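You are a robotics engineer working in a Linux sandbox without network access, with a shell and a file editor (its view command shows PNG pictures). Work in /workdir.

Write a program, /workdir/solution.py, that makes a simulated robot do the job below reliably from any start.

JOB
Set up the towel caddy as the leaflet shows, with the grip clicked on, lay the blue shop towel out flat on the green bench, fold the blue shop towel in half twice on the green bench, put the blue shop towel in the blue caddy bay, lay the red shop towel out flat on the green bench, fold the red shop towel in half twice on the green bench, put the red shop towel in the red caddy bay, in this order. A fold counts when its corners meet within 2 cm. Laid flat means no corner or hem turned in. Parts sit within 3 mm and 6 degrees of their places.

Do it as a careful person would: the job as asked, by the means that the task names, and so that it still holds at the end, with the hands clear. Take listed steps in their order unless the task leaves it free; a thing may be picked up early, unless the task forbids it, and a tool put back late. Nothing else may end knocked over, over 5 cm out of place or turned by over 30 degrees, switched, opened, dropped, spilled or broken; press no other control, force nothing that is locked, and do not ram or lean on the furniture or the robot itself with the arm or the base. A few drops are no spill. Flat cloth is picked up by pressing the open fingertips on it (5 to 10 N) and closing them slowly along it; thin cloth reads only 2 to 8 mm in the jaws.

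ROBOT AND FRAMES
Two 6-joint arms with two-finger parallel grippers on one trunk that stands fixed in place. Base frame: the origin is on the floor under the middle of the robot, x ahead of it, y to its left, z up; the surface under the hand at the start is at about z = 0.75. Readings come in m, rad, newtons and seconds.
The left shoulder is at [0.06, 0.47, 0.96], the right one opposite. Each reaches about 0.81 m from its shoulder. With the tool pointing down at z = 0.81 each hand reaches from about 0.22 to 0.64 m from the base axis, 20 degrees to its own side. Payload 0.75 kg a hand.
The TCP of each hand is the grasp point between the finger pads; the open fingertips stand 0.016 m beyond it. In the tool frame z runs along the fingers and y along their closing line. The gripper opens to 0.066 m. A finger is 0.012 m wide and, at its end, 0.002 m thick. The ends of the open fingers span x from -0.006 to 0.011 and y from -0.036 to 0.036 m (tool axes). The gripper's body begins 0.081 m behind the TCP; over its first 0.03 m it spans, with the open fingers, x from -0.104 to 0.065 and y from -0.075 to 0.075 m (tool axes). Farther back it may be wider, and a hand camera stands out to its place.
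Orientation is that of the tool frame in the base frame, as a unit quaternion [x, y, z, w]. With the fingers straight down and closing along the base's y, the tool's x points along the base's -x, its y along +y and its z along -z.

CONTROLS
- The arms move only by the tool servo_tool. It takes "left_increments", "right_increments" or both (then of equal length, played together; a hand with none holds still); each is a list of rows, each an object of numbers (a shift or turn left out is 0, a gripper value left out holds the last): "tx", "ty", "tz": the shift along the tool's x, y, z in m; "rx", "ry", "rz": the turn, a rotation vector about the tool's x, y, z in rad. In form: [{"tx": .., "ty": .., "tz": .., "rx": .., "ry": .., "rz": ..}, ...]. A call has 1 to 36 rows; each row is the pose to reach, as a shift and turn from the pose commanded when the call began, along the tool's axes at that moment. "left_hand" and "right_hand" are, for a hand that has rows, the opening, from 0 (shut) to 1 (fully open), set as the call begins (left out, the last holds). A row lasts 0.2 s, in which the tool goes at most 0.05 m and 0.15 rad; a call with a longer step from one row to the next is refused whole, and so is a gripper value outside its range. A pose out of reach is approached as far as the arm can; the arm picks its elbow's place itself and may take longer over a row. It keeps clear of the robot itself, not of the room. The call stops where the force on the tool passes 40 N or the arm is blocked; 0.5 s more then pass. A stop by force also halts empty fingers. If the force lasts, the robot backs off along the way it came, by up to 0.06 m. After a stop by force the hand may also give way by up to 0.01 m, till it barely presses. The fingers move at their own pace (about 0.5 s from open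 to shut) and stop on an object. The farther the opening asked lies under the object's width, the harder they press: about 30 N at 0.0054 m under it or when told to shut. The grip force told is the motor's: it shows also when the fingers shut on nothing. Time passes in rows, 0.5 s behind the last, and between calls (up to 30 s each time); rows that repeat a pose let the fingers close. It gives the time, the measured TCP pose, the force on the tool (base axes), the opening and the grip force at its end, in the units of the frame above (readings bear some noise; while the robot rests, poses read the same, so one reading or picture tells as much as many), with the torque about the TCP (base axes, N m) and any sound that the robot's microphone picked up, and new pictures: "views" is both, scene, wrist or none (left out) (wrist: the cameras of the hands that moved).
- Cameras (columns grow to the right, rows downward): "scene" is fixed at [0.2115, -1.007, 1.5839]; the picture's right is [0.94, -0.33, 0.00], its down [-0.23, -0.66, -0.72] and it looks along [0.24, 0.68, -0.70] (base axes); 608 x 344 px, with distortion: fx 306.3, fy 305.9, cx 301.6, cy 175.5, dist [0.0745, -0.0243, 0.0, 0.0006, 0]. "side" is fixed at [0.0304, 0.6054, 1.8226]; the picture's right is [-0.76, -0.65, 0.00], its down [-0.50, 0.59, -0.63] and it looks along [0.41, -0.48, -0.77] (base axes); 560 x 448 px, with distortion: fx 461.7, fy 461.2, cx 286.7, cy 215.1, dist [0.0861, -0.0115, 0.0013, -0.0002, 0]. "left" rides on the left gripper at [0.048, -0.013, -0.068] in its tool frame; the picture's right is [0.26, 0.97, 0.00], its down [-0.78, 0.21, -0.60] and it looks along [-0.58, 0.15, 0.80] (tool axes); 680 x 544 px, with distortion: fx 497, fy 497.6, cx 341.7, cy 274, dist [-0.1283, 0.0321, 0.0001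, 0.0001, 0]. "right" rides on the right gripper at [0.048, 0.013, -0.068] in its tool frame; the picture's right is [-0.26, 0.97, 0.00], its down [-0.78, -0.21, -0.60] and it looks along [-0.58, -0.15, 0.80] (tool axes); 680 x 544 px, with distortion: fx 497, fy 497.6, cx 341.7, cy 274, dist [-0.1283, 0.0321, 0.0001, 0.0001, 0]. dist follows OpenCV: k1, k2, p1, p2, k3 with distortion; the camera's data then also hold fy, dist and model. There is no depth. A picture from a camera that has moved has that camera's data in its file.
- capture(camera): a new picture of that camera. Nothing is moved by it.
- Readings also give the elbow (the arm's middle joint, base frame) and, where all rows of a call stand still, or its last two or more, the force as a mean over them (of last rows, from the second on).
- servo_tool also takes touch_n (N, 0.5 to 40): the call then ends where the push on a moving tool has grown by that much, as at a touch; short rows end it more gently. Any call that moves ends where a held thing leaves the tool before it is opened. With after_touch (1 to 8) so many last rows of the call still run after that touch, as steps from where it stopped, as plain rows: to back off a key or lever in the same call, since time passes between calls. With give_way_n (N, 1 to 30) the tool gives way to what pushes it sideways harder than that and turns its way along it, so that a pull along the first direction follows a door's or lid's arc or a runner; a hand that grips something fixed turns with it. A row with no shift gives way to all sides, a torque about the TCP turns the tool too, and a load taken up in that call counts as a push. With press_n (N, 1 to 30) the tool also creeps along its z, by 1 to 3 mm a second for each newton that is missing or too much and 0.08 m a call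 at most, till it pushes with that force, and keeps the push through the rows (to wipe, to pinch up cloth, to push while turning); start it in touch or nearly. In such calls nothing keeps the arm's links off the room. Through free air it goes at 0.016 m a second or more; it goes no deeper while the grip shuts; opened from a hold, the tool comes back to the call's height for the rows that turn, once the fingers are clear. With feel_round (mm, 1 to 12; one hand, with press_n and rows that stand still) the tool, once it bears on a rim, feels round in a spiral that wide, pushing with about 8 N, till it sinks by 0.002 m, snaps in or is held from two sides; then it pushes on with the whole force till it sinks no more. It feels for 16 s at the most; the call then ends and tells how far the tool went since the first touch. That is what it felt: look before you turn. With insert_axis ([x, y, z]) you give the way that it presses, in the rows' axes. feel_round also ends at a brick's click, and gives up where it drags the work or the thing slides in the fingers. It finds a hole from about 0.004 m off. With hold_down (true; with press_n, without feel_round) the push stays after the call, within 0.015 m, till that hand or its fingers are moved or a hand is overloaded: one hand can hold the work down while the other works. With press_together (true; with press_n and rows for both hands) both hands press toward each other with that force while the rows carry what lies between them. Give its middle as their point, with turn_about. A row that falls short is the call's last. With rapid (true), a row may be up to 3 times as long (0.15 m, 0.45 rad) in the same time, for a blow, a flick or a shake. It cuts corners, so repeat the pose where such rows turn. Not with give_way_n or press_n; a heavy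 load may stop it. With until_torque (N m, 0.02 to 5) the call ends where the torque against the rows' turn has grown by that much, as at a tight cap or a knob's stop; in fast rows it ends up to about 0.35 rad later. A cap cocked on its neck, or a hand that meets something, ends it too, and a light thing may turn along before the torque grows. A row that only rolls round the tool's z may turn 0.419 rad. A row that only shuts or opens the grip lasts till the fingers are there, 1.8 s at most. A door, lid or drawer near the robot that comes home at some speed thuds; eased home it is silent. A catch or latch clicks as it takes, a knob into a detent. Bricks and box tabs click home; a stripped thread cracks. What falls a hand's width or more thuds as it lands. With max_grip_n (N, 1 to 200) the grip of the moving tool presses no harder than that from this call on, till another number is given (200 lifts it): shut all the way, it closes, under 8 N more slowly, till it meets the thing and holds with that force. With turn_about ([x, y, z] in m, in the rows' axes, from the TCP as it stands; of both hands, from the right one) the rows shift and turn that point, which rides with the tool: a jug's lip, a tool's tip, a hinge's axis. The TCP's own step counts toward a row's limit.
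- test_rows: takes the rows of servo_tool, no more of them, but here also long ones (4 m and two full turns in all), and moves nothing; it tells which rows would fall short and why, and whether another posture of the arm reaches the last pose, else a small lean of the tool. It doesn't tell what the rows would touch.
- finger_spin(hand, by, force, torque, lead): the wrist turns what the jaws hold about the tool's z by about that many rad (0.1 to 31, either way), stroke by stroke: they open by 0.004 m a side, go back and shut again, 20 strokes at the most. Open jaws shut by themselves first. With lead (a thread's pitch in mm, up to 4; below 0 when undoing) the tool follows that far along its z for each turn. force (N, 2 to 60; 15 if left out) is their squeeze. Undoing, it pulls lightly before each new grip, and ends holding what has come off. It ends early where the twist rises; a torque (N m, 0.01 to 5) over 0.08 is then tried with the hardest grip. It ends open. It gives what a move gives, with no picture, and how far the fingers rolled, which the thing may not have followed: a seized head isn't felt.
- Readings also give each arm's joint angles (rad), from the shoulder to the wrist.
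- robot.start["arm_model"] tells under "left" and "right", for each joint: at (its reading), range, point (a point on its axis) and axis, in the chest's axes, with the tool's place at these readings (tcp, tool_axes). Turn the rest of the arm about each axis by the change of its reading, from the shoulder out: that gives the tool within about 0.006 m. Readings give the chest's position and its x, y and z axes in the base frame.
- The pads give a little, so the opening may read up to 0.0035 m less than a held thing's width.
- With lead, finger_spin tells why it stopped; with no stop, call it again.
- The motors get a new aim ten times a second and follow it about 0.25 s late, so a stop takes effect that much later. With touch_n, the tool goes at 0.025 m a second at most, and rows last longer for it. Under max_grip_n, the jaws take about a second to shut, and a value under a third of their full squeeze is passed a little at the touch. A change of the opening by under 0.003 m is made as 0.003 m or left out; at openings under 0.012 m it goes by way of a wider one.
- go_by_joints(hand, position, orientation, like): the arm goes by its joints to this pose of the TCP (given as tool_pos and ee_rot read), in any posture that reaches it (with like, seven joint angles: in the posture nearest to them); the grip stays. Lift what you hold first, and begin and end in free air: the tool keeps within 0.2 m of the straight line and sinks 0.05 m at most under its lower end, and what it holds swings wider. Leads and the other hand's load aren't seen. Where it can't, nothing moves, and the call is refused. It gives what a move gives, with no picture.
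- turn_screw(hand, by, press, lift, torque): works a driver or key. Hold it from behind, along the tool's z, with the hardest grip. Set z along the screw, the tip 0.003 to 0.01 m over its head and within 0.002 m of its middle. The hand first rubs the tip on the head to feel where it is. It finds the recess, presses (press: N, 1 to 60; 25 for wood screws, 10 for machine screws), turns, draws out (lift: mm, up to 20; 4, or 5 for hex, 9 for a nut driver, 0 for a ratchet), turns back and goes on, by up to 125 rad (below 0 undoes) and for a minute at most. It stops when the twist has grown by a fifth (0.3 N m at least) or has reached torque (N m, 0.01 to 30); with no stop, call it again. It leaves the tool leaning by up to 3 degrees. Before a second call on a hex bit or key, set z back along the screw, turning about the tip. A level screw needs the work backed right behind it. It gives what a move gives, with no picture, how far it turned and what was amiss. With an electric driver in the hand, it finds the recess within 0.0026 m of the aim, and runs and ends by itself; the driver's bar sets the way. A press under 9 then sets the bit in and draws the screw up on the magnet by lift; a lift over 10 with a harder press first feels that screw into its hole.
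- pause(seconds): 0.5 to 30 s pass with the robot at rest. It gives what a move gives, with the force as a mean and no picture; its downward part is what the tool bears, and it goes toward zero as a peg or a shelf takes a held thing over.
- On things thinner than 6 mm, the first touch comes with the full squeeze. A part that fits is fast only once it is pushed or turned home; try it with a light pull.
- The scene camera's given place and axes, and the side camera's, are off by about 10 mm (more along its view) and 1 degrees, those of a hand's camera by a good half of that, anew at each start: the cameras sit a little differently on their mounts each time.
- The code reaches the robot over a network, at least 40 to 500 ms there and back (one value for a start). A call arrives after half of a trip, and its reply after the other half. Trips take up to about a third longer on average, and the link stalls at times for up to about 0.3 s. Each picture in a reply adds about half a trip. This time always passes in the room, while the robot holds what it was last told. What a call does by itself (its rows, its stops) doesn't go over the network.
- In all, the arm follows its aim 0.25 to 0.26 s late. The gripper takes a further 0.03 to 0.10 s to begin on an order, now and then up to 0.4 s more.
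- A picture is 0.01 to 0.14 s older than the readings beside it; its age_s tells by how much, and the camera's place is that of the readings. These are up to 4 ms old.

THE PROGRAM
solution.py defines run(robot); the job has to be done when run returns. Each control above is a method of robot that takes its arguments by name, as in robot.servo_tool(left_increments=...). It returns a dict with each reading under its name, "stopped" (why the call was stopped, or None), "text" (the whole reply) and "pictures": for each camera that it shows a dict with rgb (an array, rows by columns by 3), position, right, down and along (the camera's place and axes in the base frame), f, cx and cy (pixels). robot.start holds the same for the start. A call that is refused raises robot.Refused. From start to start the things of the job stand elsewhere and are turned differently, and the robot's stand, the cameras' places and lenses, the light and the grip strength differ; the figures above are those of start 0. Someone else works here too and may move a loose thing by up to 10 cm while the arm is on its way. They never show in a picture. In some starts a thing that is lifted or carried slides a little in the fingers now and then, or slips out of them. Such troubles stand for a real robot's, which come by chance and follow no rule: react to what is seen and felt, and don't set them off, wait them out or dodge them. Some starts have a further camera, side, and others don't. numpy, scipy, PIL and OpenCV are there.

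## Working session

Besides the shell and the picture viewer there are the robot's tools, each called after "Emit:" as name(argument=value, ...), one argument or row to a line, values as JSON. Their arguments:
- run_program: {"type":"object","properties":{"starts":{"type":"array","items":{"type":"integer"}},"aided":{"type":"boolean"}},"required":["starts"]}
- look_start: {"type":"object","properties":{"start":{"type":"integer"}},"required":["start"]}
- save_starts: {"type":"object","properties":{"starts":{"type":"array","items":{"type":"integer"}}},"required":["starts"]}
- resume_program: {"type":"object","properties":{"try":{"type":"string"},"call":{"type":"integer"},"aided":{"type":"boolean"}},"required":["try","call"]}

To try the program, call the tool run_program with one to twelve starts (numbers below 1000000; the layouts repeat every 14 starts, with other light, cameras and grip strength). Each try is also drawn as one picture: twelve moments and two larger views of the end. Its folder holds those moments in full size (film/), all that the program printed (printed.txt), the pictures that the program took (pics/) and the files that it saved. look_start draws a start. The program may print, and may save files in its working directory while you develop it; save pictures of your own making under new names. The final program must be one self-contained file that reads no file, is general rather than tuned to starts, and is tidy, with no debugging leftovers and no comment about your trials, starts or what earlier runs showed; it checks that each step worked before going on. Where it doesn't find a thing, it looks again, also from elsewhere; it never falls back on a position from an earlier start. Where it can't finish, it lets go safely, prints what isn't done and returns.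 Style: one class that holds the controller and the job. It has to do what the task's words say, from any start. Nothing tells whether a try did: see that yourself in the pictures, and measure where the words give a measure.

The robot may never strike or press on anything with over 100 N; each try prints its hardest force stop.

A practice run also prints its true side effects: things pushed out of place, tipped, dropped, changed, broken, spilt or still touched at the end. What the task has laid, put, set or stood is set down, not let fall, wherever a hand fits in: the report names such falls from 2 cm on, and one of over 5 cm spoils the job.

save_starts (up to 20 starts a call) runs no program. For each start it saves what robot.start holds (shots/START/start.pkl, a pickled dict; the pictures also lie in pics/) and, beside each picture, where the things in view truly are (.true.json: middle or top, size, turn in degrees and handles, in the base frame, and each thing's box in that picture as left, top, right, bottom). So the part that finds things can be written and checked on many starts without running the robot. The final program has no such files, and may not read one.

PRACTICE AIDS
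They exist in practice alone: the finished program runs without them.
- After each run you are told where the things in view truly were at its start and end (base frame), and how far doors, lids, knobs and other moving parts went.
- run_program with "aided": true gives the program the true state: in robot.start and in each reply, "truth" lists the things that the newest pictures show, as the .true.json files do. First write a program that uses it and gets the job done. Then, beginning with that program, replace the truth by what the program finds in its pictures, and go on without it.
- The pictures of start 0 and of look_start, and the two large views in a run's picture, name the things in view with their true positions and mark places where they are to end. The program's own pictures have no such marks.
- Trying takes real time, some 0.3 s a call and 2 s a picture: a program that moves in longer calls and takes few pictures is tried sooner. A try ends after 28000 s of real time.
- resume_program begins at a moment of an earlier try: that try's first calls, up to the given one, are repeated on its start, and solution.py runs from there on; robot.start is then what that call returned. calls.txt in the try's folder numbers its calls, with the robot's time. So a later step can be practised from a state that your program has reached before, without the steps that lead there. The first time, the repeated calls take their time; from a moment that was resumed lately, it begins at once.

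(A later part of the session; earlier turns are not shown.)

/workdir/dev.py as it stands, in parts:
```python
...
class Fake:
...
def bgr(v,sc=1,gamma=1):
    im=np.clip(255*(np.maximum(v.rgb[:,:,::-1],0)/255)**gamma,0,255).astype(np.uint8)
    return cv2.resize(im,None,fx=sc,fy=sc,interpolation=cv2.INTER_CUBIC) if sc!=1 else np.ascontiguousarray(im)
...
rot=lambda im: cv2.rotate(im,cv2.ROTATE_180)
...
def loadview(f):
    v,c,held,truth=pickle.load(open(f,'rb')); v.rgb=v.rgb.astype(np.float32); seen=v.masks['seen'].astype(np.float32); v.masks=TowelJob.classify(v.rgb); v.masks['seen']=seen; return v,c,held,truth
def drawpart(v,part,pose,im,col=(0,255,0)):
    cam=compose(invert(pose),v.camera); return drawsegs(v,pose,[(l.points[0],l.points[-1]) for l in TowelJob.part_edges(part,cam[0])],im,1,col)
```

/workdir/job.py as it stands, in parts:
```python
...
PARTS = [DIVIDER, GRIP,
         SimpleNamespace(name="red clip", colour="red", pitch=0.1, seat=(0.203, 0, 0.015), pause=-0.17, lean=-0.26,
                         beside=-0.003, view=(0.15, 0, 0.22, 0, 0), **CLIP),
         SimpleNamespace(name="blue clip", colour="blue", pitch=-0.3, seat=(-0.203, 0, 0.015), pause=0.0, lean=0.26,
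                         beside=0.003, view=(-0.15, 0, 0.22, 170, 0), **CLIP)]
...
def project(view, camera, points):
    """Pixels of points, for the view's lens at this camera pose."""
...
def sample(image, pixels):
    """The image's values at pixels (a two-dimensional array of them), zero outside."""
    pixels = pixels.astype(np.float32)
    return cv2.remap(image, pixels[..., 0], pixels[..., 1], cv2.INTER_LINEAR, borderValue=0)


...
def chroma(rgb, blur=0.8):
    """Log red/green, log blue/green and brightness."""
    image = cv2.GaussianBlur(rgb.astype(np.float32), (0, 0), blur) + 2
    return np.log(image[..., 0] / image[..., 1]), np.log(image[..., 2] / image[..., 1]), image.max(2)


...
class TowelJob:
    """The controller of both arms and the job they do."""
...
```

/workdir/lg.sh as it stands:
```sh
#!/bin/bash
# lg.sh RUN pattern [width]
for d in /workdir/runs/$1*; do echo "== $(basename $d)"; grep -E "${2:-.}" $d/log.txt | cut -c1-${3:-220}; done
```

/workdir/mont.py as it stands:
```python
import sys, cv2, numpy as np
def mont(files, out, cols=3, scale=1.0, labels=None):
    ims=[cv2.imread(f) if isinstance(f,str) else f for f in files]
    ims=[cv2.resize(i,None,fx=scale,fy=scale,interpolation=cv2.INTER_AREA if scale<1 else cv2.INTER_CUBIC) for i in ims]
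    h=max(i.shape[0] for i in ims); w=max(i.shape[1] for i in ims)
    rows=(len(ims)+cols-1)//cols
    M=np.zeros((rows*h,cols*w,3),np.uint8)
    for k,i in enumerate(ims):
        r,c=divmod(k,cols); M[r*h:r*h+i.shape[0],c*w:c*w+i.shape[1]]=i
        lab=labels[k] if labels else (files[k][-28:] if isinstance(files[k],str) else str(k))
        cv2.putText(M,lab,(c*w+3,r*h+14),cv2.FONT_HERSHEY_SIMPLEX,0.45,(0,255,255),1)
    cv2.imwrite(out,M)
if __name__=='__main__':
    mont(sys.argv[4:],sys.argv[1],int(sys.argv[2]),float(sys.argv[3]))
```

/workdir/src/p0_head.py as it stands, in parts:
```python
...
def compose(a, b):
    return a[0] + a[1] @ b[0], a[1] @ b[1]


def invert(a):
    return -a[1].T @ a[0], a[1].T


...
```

```bash
cd /workdir; ./lg.sh 025 . 170 | grep -v "saved"
```

```text
== 025_start10
[33 57s] calibration 15 [282, 163, 193, 180, 181, 165, 190, 194, 242, 78, 153, 267, 208, 183] 12 [0.871, 0.505, 1.1, 0.987, 1.1, 0.877, 0.546, 1.6, 0.585, 0.271, 1.8, 0.8
[37 62s] divider find [0.65, None, 0.75, None, 0.12, None, 0.72, None] [[190.9, 1.6, 5.8], [0.0, -0.1, 0.2]]
[43 71s] shut 0.007 [[189.8, -0.5, 4.7], [-0.0, 0.1, -0.0]]
[46 75s] held [0.244, 31, 39, [-0.0242, 4.5, -2.9, 24.1, -0.258, -0.0164]] True [0.0141, -0.114, 0.0, 0.0, 0.0, 1.1]
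[48 81s] entered None -0.0316 [-11.0, 0.1, 4.5] 0.007
[49 84s] entered None -4.0 [7.2, -0.7, 4.0] 0.007
[51 87s] press 4 [-1.2, -0.5, 54.8] [8.4, 1.5, 13.8]
[58 96s] seated divider 1.0 [0.768, 150] [0.219, 0.354, -0.108, -5.9, -9.0, -3.2]
[62 100s] grip find [0.68, 0.66, None, 0.4, None, 0.39] [[49.9, -0.1, 6.0], [-0.0, 0.0, -0.0]]
[65 104s] hover [0.321, 32, [[52.0, 0.1, 6.0], [-0.0, -0.0, 3.7]]]
[68 109s] shut 0.0192 [[51.0, 1.0, 5.3], [-0.2, 0.1, 4.0]]
[71 112s] held [0.839, 47, 51, [-0.0324, -2.4, 0.258, 107.9, 0.0528, -0.218]] True [-0.215, -0.426, 0.0, 0.0, 0.0, 0.131]
[73 118s] entered None 0.172 [-10.0, -7.6, 7.8] 0.0192
[74 122s] entered None 0.6 [1.8, -0.7, 10.5] 0.0192
[76 124s] press 4 [0.6, 3.4, 76.9] [-0.1, -2.4, 14.0]
[77 125s] press 8 [0.6, 3.3, 75.8] [3.7, -1.9, 21.0]
[78] TEXT ['heard: snap']
[78 127s] press 12 [0.5, 3.1, 74.4] [1.6, -2.6, 29.1]
[85 135s] seated grip 1.0 [1.0, 112] [0.399, 1.3, 0.692, -1.7, -0.381, 0.093]
[89 139s] red clip find [0.76, 0.9, 0.35, 0.32, 0.54, 0.37] [[-41.7, -0.0, 5.9], [-0.0, -0.0, 0.2]]
[92 143s] hover [1.0, 100, [[-42.2, 0.6, 5.8], [-0.0, -0.1, 0.1]]]
[95 148s] shut 0.0486 [[-41.6, 1.4, 5.5], [-0.2, -0.2, 0.1]]
[98 152s] held [0.932, 69, 84, [-2.3, -0.0854, 0.316, 0.403, 78.7, 0.0603]] True [-0.0909, -0.174, 0.0, 0.0, 0.0, 0.925]
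[100 159s] entered None -0.836 [-5.9, -0.1, 12.6] 0.0486
[101 162s] entered None -2.4 [-11.6, 0.0, 2.9] 0.0486
[107 171s] press 4 [201.3, 0.0, 55.7] [-7.1, -0.9, 10.6]
[108 172s] press 8 [202.1, 0.3, 55.3] [-20.8, -0.6, 17.7]
[109 173s] press 12 [202.5, 0.3, 55.2] [-22.2, -0.7, 24.1]
[115 180s] seated red clip 0.778 [0.97, 97] [0.261, 0.245, 0.856, -8.5, -1.6, -1.7]
[119 184s] blue clip find [None, 0.56, None, 0.39, None, 0.3] [[-138.2, -1.4, 6.0], [-0.0, 0.0, 0.2]]
[122 187s] hover [0.41, 41, [[-135.2, 0.2, 6.0], [-0.0, -0.0, -0.2]]]
[125 192s] shut 0.0486 [[-136.3, 0.5, 4.0], [-0.0, 0.3, 0.2]]
[128 195s] held [0.635, 54, 72, [0.173, -0.00721, 1.6, 0.0371, -120.6, -0.0425]] True [0.509, 0.169, 0.0, 0.0, 0.0, -0.365]
[130 201s] entered None -1.9 [4.3, -0.3, 9.1] 0.0486
[131 205s] entered None -0.559 [2.5, 0.0, 7.6] 0.0486
[137 213s] press 4 [-202.8, -0.1, 57.6] [2.2, 0.4, 7.3]
[138 214s] press 8 [-202.6, -0.7, 56.8] [-1.2, -0.8, 22.8]
[139 215s] press 12 [-201.5, -0.4, 56.1] [2.2, -3.3, 33.5]
[145 225s] seated blue clip 0.241 [0.87, 87] [-0.282, 0.337, 0.695, 6.2, -0.314, -0.482]
[149 230s] blue clip find [None, 0.19, None, 0.29, None, 0.65] [[-117.6, 29.0, 6.0], [0.0, -0.1, -0.3]]
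[152 233s] hover [0.4, 40, [[-117.4, 28.5, 6.0], [0.0, -0.1, -0.3]]]
[155 238s] shut 0.0 [[-116.9, 28.6, 5.3], [-0.1, 0.1, -0.2]]
[160 246s] seated blue clip 0.2 [0.88, 88] [-0.261, 0.361, 0.919, 5.5, -0.325, -0.58]
[164 251s] blue clip find [None, 0.11, None, 0.65, None, 0.3] [[-117.6, 28.9, 6.0], [0.0, -0.0, -0.3]]
[167 254s] hover [0.38, 38, [[-117.8, 27.8, 6.0], [0.0, -0.1, -0.1]]]
[170 259s] shut 0.0 [[-119.5, 26.0, 4.0], [-0.2, 0.1, -0.1]]
[175 266s] seated blue clip 0.244 [0.91, 91] [-0.223, 0.222, 0.947, 4.6, -0.325, -0.599]
[179 272s] blue clip find [None, 0.23, None, 0.65, None, 0.29] [[-117.6, 29.0, 6.0], [0.0, -0.1, -0.3]]
[182 275s] hover [0.37, 37, [[-117.5, 27.8, 6.0], [0.0, -0.1, -0.2]]]
[185 280s] shut 0.0 [[-118.3, 26.8, 5.0], [-0.1, -0.0, -0.1]]
[190 288s] seated blue clip 0.138 [0.87, 87] [-0.251, 0.239, 0.77, 5.7, 0.15, -0.875]
[194 293s] blue clip find [None, 0.21, None, 0.08, None, 0.29] [[-90.4, 15.6, 6.0], [0.0, -0.0, -0.2]]
[202 303s] blue clip find [None, None, 0.61, None, None, None, 0.61, None, None, 0.37, 0.42, None] [[-197.2, -1.9, 6.0], [-0.0, -0.0, 0.0]]
[205 308s] hover [0.27, 27, [[-201.8, 1.9, 6.0], [-0.0, -0.0, 1.0]]]
[210 315s] seated blue clip 0.256 [0.91, 91] [-0.252, 0.256, 0.873, 4.0, -0.406, -0.674]
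== 025_start11
[33 54s] calibration 15 [283, 175, 154, 177, 165, 152, 187, 161, 232, 104, 206, 239, 218, 158] 12 [1.1, 1.0, 1.1, 1.6, 0.95, 1.5, 1.0, 1.1, 0.856, 0.554, 0.819, 0.877, 0.
[37 58s] divider find [0.66, None, 0.34, None, 0.12, None, 0.74, None] [[190.7, 0.2, 5.8], [0.1, -0.2, 0.1]]
[43 67s] shut 0.0069 [[189.9, 0.0, 5.9], [-0.2, 0.0, 0.2]]
[46 71s] held [0.283, 36, 49, [0.0612, 3.0, 0.111, -16.4, -0.0449, -0.304]] False [0.0, 0.0, 0.0, 0.0, 0.0, 0.0]
[48 77s] entered None -0.101 [0.4, 0.0, 11.7] 0.0072
[49 80s] MISS None {'right': [-1.0, -1.0, -5.0]}
[49 80s] entered None -5.0 [7.6, 1.4, 1.1] 0.0069
[51 83s] press 4 [-0.3, -0.5, 55.6] [3.8, -0.5, 13.9]
[58 92s] seated divider 1.0 [0.706, 156] [0.655, -0.797, 0.171, -9.1, -8.2, -8.9]
[62 96s] grip find [1.0, 0.66, None, 0.52, None, 0.5] [[50.4, -0.2, 6.0], [-0.0, -0.0, -0.1]]
[65 100s] hover [0.943, 82, [[49.8, -0.3, 6.0], [-0.0, -0.0, 0.0]]]
[68 104s] shut 0.0192 [[50.2, -1.1, 5.6], [0.0, 0.0, 0.0]]
[71 107s] held [1.2, 67, 72, [0.208, 0.881, -0.18, 2.3, 0.052, 0.194]] True [-0.366, -0.603, 0.0, 0.0, 0.0, -0.00771]
[73 113s] entered None -0.00705 [10.3, 0.7, -3.1] 0.0192
[74 116s] entered None -1.6 [-0.1, 0.8, 4.9] 0.0192
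[76 118s] press 4 [-0.3, -1.8, 76.6] [12.1, 4.3, 0.6]
[77 119s] press 8 [-0.7, -1.9, 76.5] [11.2, 3.4, 7.6]
[78 120s] press 12 [-0.4, -2.0, 76.3] [-10.7, -0.8, 22.7]
[79] TEXT ['heard: snap']
[79 121s] press 16 [-0.3, -1.8, 75.3] [-9.2, -2.1, 26.2]
[86 131s] seated grip 1.0 [1.0, 112] [0.502, -0.858, 0.284, -2.6, -0.383, 0.595]
[90 134s] red clip find [0.81, 0.98, 0.5, 0.37, 0.54, 0.43] [[-42.3, 0.9, 5.9], [-0.0, -0.0, 0.3]]
[93 138s] hover [1.0, 100, [[-42.5, 0.7, 5.7], [-0.0, -0.1, -0.0]]]
[96 142s] shut 0.0489 [[-43.2, 0.8, 4.9], [-0.1, 0.1, -0.2]]
[99 146s] held [1.2, 84, 86, [0.0524, -0.0887, 0.502, 0.281, 0.565, -0.121]] True [-2.3, 0.312, 0.0, 0.0, 0.0, -2.3]
[101 153s] entered None -0.00437 [0.3, -0.5, 11.9] 0.0489
[102 157s] MISS None {'right': [2.0, 1.0, 8.0]}
[102 157s] entered None 8.2 [-4.6, 0.6, 13.3] 0.0489
[105 160s] held [0.722, 52, 83, [3.6, 0.127, 1.1, -0.144, -132.8, -0.143]] False [0.0, 0.0, 0.0, 0.0, 0.0, 0.0]
[106 164s] MISS None {'right': [-3.0, -0.0, -9.0]}
[107 168s] MISS None {'right': [-3.0, -0.0, -8.0]}
[107 168s] entered None -7.9 [3.3, 0.5, 4.6] 0.0489
[108 171s] MISS None {'right': [-3.0, -1.0, -6.0]}
[108 171s] entered None -5.9 [-13.6, -1.4, 2.3] 0.0489
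[114 179s] press 4 [201.4, -0.6, 57.2] [11.4, 0.5, -2.0]
[115 180s] MISS None {'right': [-2.0, -0.0, -10.0]}
[115 180s] press 8 [201.0, -0.0, 46.7] [-14.1, -1.5, 9.1]
[116 181s] press 12 [201.9, -0.2, 46.4] [16.7, 1.8, 13.4]
[126 192s] seated red clip 0.0 [0.38, 38] [0.0292, -0.292, -1.5, -34.1, -0.447, -0.874]
[130 196s] red clip find [1.0, None, 0.24, None, 0.34, None] [[179.1, 5.1, 6.0], [-0.0, -0.0, -2.3]]
[133 199s] hover [1.0, 100, [[179.1, 5.3, 5.9], [-0.0, -0.0, -2.2]]]
[136 204s] shut 0.0489 [[179.1, 5.4, 6.0], [0.2, -0.1, -2.4]]
[139 208s] held [1.1, 79, 82, [0.656, -0.149, -0.382, -0.189, -4.0, 0.418]] False [0.0, 0.0, 0.0, 0.0, 0.0, 0.0]
[140 211s] MISS None {'right': [-2.0, -1.0, -8.0]}
[141 215s] entered None 0.331 [2.5, -1.0, 12.7] 0.0489
[142 218s] entered None -4.7 [-19.1, -1.4, 1.7] 0.0489
[148 226s] press 4 [201.8, -0.9, 55.8] [-16.1, -2.5, 5.5]
[149 227s] press 8 [202.9, -0.8, 55.4] [12.0, 1.1, 23.5]
[150 228s] press 12 [202.8, -0.8, 55.2] [17.6, 2.6, 30.5]
[156 235s] seated red clip 0.749 [1.0, 100] [0.353, -1.4, -0.259, -10.2, -0.456, -2.2]
[160 238s] blue clip find [None, 0.55, None, 0.32, None, 0.29] [[-138.7, -1.2, 6.0], [-0.0, 0.0, 0.1]]
[163 241s] hover [0.5, 50, [[-136.6, 0.3, 6.1], [-0.0, -0.1, -0.3]]]
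[166 246s] shut 0.0489 [[-136.7, 0.4, 5.3], [0.0, 0.0, -0.3]]
[169 249s] held [0.631, 53, 60, [0.379, -0.049, 0.761, 0.156, -69.7, 0.156]] True [0.0658, 0.418, 0.0, 0.0, 0.0, 1.0]
[171 255s] entered None 0.137 [4.5, 1.0, 18.2] 0.0489
[172 258s] entered None -0.762 [1.4, 0.4, 6.5] 0.0489
[178 266s] press 4 [-202.2, 0.3, 57.1] [0.0, 0.5, 14.2]
[179 267s] press 8 [-201.5, -0.0, 56.6] [-8.1, -2.1, 22.5]
[180 268s] press 12 [-201.3, -0.1, 56.1] [9.2, -0.4, 35.4]
[186 278s] seated blue clip 0.0 [0.84, 84] [-0.205, -0.677, 0.362, 5.8, -1.1, -0.508]
[190 283s] blue clip find [None, 0.34, None, 0.16, None, 0.08] [[-207.4, -2.5, 0.0], [0.0, 0.0, -0.1]]
[198 292s] blue clip find [None, 0.13, 0.34, None, None, 0.47, 0.12, None, None, None, None, None] [[-119.3, 13.0, 6.0], [0.0, -0.0, -2.9]]
[201 296s] hover [0.31, 31, [[-118.0, 21.0, 6.0], [0.0, -0.1, -0.7]]]
[204 301s] shut 0.0 [[-119.3, 21.2, 4.6], [0.0, 0.3, -0.4]]
[209 309s] seated blue clip 0.0 [0.84, 84] [-0.202, -0.74, 0.168, 5.2, -0.893, -0.282]
[213 314s] blue clip find [None, 0.34, None, 0.17, None, 0.09] [[-207.4, -2.4, 0.0], [0.0, 0.0, -0.1]]
[221 324s] blue clip find [None, None, 0.34, None, None, 0.48, 0.14, None, None, None, None, None] [[-119.5, 13.1, 6.0], [0.0, -0.0, -2.9]]
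[224 328s] hover [0.28, 28, [[-118.3, 21.7, 6.0], [0.0, -0.1, -1.0]]]
[229 334s] seated blue clip 0.0 [0.83, 83] [-0.202, -0.695, 0.256, 7.3, -1.1, -0.695]
[233 339s] blue clip find [None, 0.34, None, 0.16, None, 0.09] [[-207.3, -2.4, 0.0], [-0.0, -0.0, -0.1]]
[241 349s] blue clip find [None, 0.09, 0.42, None, None, 0.49, 0.08, None, None, None, None, None] [[-119.3, 13.1, 6.0], [0.0, -0.0, -2.8]]
[244 353s] hover [0.31, 31, [[-118.2, 21.7, 6.0], [-0.0, -0.1, -0.9]]]
[247 357s] shut 0.0 [[-119.5, 20.8, 4.7], [-0.1, 0.2, -1.0]]
[252 365s] seated blue clip 0.0 [0.83, 83] [-0.152, -0.827, 0.236, 4.7, -0.6, -0.112]
[256 370s] blue clip find [None, 0.33, None, 0.23, None, 0.11] [[-207.3, -2.5, 0.0], [-0.0, 0.0, -0.1]]
[264 380s] blue clip find [None, 0.11, 0.36, None, None, 0.49, 0.08, None, None, None, 0.21, None] [[-119.3, 13.4, 6.0], [0.0, -0.0, -2.9]]
[267 384s] hover [0.32, 32, [[-118.3, 20.5, 6.0], [0.0, -0.1, -0.8]]]
[270 388s] shut 0.0 [[-119.1, 20.0, 4.3], [0.1, 0.3, -0.9]]
[275 396s] seated blue clip 0.0 [0.81, 81] [-0.26, -0.658, 0.209, 6.8, -1.4, -0.512]
[279 401s] blue clip find [None, 0.35, None, 0.18, None, 0.09] [[-205.6, -2.0, 6.0], [0.0, 0.0, 0.1]]
[287 411s] blue clip find [None, None, 0.34, None, None, 0.48, 0.14, None, None, 0.1, 0.15, None] [[-119.4, 13.4, 6.0], [0.0, -0.0, -2.9]]
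[290 415s] hover [0.29, 29, [[-118.0, 21.3, 6.0], [0.0, -0.1, -0.9]]]
[295 422s] seated blue clip 0.000977 [0.86, 86] [-0.224, -0.653, 0.394, 5.2, -1.1, -0.363]
Traceback (most recent call last):
  File "/workdir/devrun.py", line 54, in run
    try: f(robot)
         ~^^^^^^^
  File "solution.py", line 5, in run
    s=Dev(Counting(robot)); s.calibrate(); s.save('cal'); s.set_up_caddy()
                                                          ~~~~~~~~~~~~~~^^
  File "/workdir/job.py", line 965, in set_up_caddy
    self.install(part)
    ~~~~~~~~~~~~^^^^^^
  File "/workdir/job.py", line 961, in install
    raise JobError(f"the {part.name} is not in its place")
job.JobError: the blue clip is not in its place
== 025_start4
[33 50s] calibration 15 [288, 160, 192, 181, 170, 174, 183, 190, 240, 85, 147, 282, 220, 159] 12 [1.4, 0.774, 1.1, 3.3, 1.9, 1.6, 1.2, 1.7, 1.7, 0.622, 1.6, 1.0, 1.1, 0.9
[37 54s] divider find [0.16, None, 0.13, None, 0.16, None, 0.72, None] [[191.3, -0.1, 5.8], [0.0, -0.2, -0.1]]
[43 61s] shut 0.007 [[189.0, -0.3, 4.5], [0.1, 0.3, -0.0]]
[46 65s] held [0.283, 36, 59, [0.0251, 2.4, -0.734, 12.2, -0.158, -0.0172]] True [-1.1, 0.358, 0.0, 0.0, 0.0, -0.266]
[48 71s] entered None 1.2 [2.2, -0.9, -3.4] 0.007
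[49 74s] entered None -3.9 [3.6, -0.8, 2.7] 0.007
[51 76s] press 4 [-0.5, 0.1, 54.1] [7.5, 0.8, 15.8]
[58 84s] seated divider 1.0 [0.843, 180] [0.336, 0.576, -0.0631, -5.3, -7.8, -3.3]
[62 87s] grip find [0.81, 0.66, None, 0.4, 0.21, None] [[51.2, -0.3, 6.1], [-0.0, 0.0, -0.0]]
[65 90s] hover [0.725, 66, [[50.7, -0.9, 6.0], [-0.0, -0.0, 0.0]]]
[68 94s] shut 0.0192 [[50.0, -1.9, 3.7], [0.2, 0.2, 0.2]]
[71 97s] held [1.3, 76, 82, [0.171, 0.629, -0.0677, 10.5, 0.0139, -0.595]] True [0.0155, -1.1, 0.0, 0.0, 0.0, 0.329]
[73 102s] entered None 0.908 [-1.0, -1.1, -3.4] 0.0192
[74 106s] entered None -2.2 [-2.2, 1.6, 6.1] 0.0192
[76 108s] press 4 [0.4, -1.7, 74.6] [-9.6, -2.7, 13.8]
[77] TEXT ['heard: snap']
[77 109s] press 8 [0.3, -1.6, 73.2] [6.8, 0.4, 24.6]
[84 116s] seated grip 1.0 [1.0, 112] [0.404, -0.575, 0.969, -0.465, -0.193, 0.833]
[88 119s] red clip find [0.83, 0.93, 0.56, 0.39, 0.55, 0.32] [[-41.3, -0.0, 5.9], [-0.0, -0.0, 0.1]]
[91 122s] hover [0.99, 99, [[-40.5, -0.1, 5.8], [-0.0, -0.1, 0.2]]]
[94 126s] shut 0.0487 [[-41.1, -1.4, 4.1], [0.2, -0.0, 0.1]]
[97 129s] held [0.885, 64, 84, [-1.6, -0.105, 0.0791, 0.378, 59.4, 0.0209]] True [1.1, -0.511, 0.0, 0.0, 0.0, 0.0536]
[99 136s] entered None -0.228 [4.5, 0.7, 12.0] 0.0487
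[100 140s] MISS None {'right': [-3.0, -1.0, -5.0]}
[100 140s] entered None -5.0 [-7.7, -0.8, 3.8] 0.0487
[106 146s] press 4 [201.4, -1.0, 56.0] [-21.1, -1.3, 6.1]
[107 147s] press 8 [200.9, -1.0, 55.8] [22.2, -1.2, 7.4]
[108 148s] press 12 [201.2, -0.8, 55.5] [-21.5, -3.5, 24.2]
[114 154s] seated red clip 0.741 [0.97, 97] [0.21, 0.644, 0.0235, -5.6, -1.1, -2.1]
[118 157s] blue clip find [None, 0.64, None, 0.31, None, 0.37] [[-137.7, -1.5, 6.0], [-0.0, -0.0, -0.0]]
[121 160s] hover [0.35, 35, [[-133.6, 0.4, 6.0], [-0.0, -0.0, -0.1]]]
[124 164s] shut 0.0487 [[-134.1, 0.6, 4.7], [-0.0, 0.1, -0.1]]
[127 167s] held [0.694, 59, 75, [0.35, -0.046, 0.885, 0.177, -120.4, -0.168]] True [0.902, 0.84, 0.0, 0.0, 0.0, -0.355]
[129 172s] entered None 2.1 [3.4, -1.2, 23.9] 0.0487
[130 176s] entered None -0.0518 [-8.8, -1.2, 5.2] 0.0487
[136 182s] press 4 [-203.1, 0.6, 57.1] [1.6, 2.0, 12.1]
[137 183s] press 8 [-202.1, 0.4, 56.3] [6.6, 3.3, 20.2]
[138 184s] press 12 [-201.9, 0.3, 56.0] [2.3, 0.4, 34.0]
[144 191s] seated blue clip 0.023 [0.84, 84] [-0.192, -0.283, 0.272, 3.1, -2.0, -2.0]
[148 196s] blue clip find [None, 0.29, None, 0.18, None, 0.27] [[-205.8, -3.5, 6.0], [-0.0, -0.0, -0.3]]
[156 205s] blue clip find [None, None, 0.14, None, None, None, 0.26, None, None, 0.55, 0.38, None] [[-119.8, 13.6, 6.0], [0.0, -0.0, -0.6]]
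[159 209s] hover [0.32, 32, [[-117.9, 14.7, 6.0], [0.0, -0.1, 0.1]]]
[162 213s] shut 0.0 [[-118.7, 15.4, 3.7], [0.1, 0.2, 0.3]]
[167 219s] seated blue clip 0.0 [0.83, 83] [-0.222, -0.342, 0.194, 2.6, -1.0, -0.768]
[171 224s] blue clip find [None, 0.3, None, 0.16, None, 0.08] [[-205.7, -3.2, 6.0], [-0.0, 0.0, -0.2]]
[179 233s] blue clip find [None, None, 0.2, None, None, 0.3, 0.28, None, None, 0.51, 0.3, None] [[-120.4, 12.8, 6.0], [0.0, -0.0, -1.0]]
[182 236s] hover [0.3, 30, [[-118.2, 14.2, 6.0], [-0.0, -0.1, 0.1]]]
[185 240s] shut 0.0 [[-118.8, 13.8, 3.9], [0.0, 0.2, 0.5]]
[190 247s] seated blue clip 0.0 [0.83, 83] [-0.231, -0.387, 0.212, 2.7, -0.68, -1.4]
[194 252s] blue clip find [None, 0.36, None, 0.21, None, 0.08] [[-205.7, -3.4, 6.0], [-0.0, -0.0, -0.2]]
[202 261s] blue clip find [None, None, 0.26, None, None, 0.53, 0.3, None, None, None, 0.28, None] [[-120.0, 13.2, 6.0], [0.0, -0.0, -0.8]]
[205 265s] hover [0.31, 31, [[-118.4, 15.1, 6.0], [-0.0, -0.1, -0.1]]]
[208 269s] shut 0.0 [[-120.6, 15.1, 4.9], [0.1, 0.4, 0.1]]
[213 275s] seated blue clip 0.0 [0.85, 85] [-0.211, -0.22, 0.222, 5.6, -1.5, -1.4]
[217 280s] blue clip find [None, 0.27, None, 0.08, None, 0.46] [[-90.6, 28.8, 6.0], [0.0, 0.0, -0.2]]
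[220 283s] hover [0.34, 34, [[-90.2, 27.7, 6.0], [0.0, 0.0, 0.1]]]
[223 287s] shut 0.0 [[-92.0, 27.8, 4.1], [0.1, 0.2, 0.4]]
[228 293s] seated blue clip 0.0 [0.79, 79] [-0.218, -0.116, 0.144, 5.1, -1.4, -1.7]
[232 298s] blue clip find [None, 0.32, None, 0.12, None, 0.05] [[-203.6, -3.5, 6.0], [-0.0, -0.0, -8.1]]
[240 307s] blue clip find [None, None, 0.22, None, None, 0.51, 0.36, None, None, 0.26, 0.3, None] [[-120.1, 13.5, 6.0], [0.0, -0.0, -1.0]]
[243 311s] hover [0.31, 31, [[-118.0, 15.1, 6.0], [-0.0, -0.1, 0.1]]]
[246 315s] shut 0.0 [[-117.8, 16.0, 3.6], [-0.0, 0.2, 0.2]]
[251 321s] seated blue clip 0.0 [0.82, 82] [-0.262, -0.144, -0.0613, 4.0, -1.3, -1.4]
Traceback (most recent call last):
  File "/workdir/devrun.py", line 54, in run
    try: f(robot)
         ~^^^^^^^
  File "solution.py", line 5, in run
    s=Dev(Counting(robot)); s.calibrate(); s.save('cal'); s.set_up_caddy()
                                                          ~~~~~~~~~~~~~~^^
  File "/workdir/job.py", line 965, in set_up_caddy
    self.install(part)
    ~~~~~~~~~~~~^^^^^^
  File "/workdir/job.py", line 961, in install
    raise JobError(f"the {part.name} is not in its place")
job.JobError: the blue clip is not in its place
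```

```bash
cd /workdir; cat > t1.py <<'EOF'
from dev import *
s=TowelJob(Fake(0)); I=[]
for st,n,k in ((10,65,1),(10,71,1),(10,98,2),(10,122,3),(10,128,3),(10,145,3),(4,121,3),(4,127,3),(4,144,3),(11,99,2),(11,105,2),(11,186,3)):
    v,c,held,truth=loadview(f'runs/025_start{st}/views/{n:03d}.pkl'); part=PARTS[k]
    im=bgr(v,1,.7); m=v.masks[part.colour]>.5; im[m&~ndimage.binary_erosion(m)]=(0,255,255)
    if n in (71,98,128,127,99,105): drawpart(v,part,compose(v.tool,held),im,(255,0,255))
    I.append(rot(im))
mont(I,'v/a.png',4,.58)
EOF
python3 t1.py
```

```text
(no output)
```

View /workdir/v/a.png

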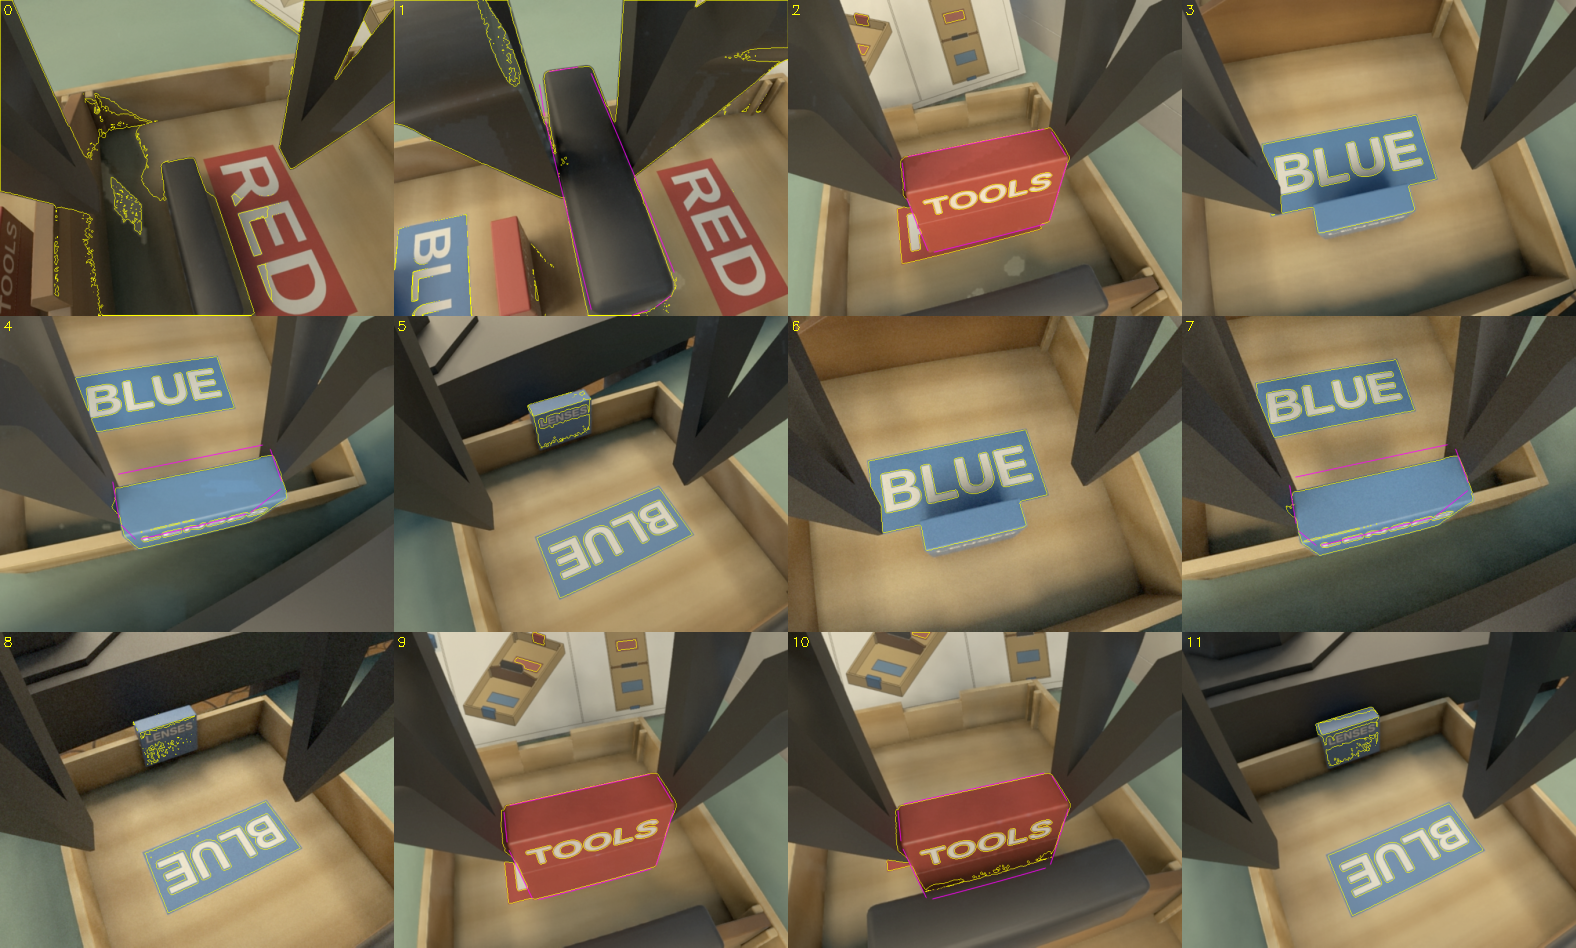

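```bash
cd /workdir; cat > t1.py <<'EOF'
from dev import *
np.set_printoptions(precision=2)
for run,n in (('025_start10',145),('025_start4',144),('025_start11',186),('024_start0',140)):
    v,c,held,truth=loadview(f'runs/{run}/views/{n:03d}.pkl'); A=np.dstack(chroma(v.rgb)); cam=compose(invert(c),v.camera)
    out=[]
    for name,P in (('top',[(-.203,y,.055) for y in np.linspace(-.02,.02,9)]),('face',[(-.1955,y,.028) for y in np.linspace(-.02,.02,9)]),('back',[(-.26,y,.055) for y in np.linspace(-.02,.02,9)]),('label',[(-.121,y,.0067) for y in np.linspace(-.04,.04,9)])):
        out.append(f"{name} {np.median(sample(A,project(v,cam,P)[None])[0],0)}")
    print(run,*out)
for run,n in (('025_start10',128),('025_start4',127),('025_start11',169),('024_start0',127)):
    v,c,held,truth=loadview(f'runs/{run}/views/{n:03d}.pkl'); A=np.dstack(chroma(v.rgb)); cam=compose(invert(c),v.camera)
    print(run,[np.median(sample(A,project(v,cam,[(u,y,0) for y in np.linspace(-.07,-.05,9)])[None])[0],0) for u in (-.213,-.22,-.23)])
EOF
python3 t1.py
```

```text
025_start10 top [ -0.19   0.16 143.83] face [-0.24  0.22 44.96] back [-0.08  0.01 18.92] label [ -0.28   0.22 134.96]
025_start4 top [ -0.13   0.12 167.67] face [-0.17  0.16 44.23] back [ 0.01  0.06 18.15] label [ -0.25   0.2  154.03]
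025_start11 top [ -0.16   0.15 122.59] face [-0.23  0.18 48.06] back [ 0.06 -0.08 19.54] label [ -0.26   0.23 150.74]
024_start0 top [ -0.16   0.14 138.71] face [-0.2   0.11 40.83] back [-0.1   0.03 16.69] label [ -0.29   0.23 131.07]
025_start10 [array([-0.23, -0.16, 31.88], dtype=float32), array([-0.28, -0.16, 29.5 ], dtype=float32), array([-0.34, -0.17, 19.62], dtype=float32)]
025_start4 [array([-0.14, -0.25, 44.96], dtype=float32), array([-0.17, -0.2 , 42.69], dtype=float32), array([-0.21, -0.18, 39.37], dtype=float32)]
025_start11 [array([-0.34, -0.13, 23.53], dtype=float32), array([-0.4 , -0.13, 17.7 ], dtype=float32), array([ 0.04, -0.12, 45.6 ], dtype=float32)]
024_start0 [array([-0.17, -0.22, 52.05], dtype=float32), array([-0.2 , -0.17, 52.08], dtype=float32), array([-0.26, -0.11, 44.3 ], dtype=float32)]
```

```bash
cd /workdir && ls && ls runs | tail -20 && wc -l src/*.py devrun.py dev.py
```

```text
__pycache__
base.py
build.py
cal.pkl
cal2.pkl
dev.py
devrun.py
dry.py
fits.pkl
job.py
lg.sh
mont.py
pics
pri.pkl
runs
sh.py
shots
so.py
solution.py
src
start0
t1.py
t10.py
t11.py
t12.py
t2.py
t3.py
t4.py
t5.py
t6.py
t7.py
t8.py
t9.py
v
vis.py
008_start9
009_start0
010_start0
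011_start0
012_start0
013_start0
014_start0
015_start0
016_start0
017_start0
018_start0
019_start0
020_start0
021_start11
022_start0
023_start0
024_start0
025_start10
025_start11
025_start4
  151 src/p0_head.py
   74 src/p1_init.py
  183 src/p2_motion.py
  199 src/p3_vision.py
  114 src/p4_calib.py
  246 src/p5_caddy.py
  141 devrun.py
   49 dev.py
 1157 total
```

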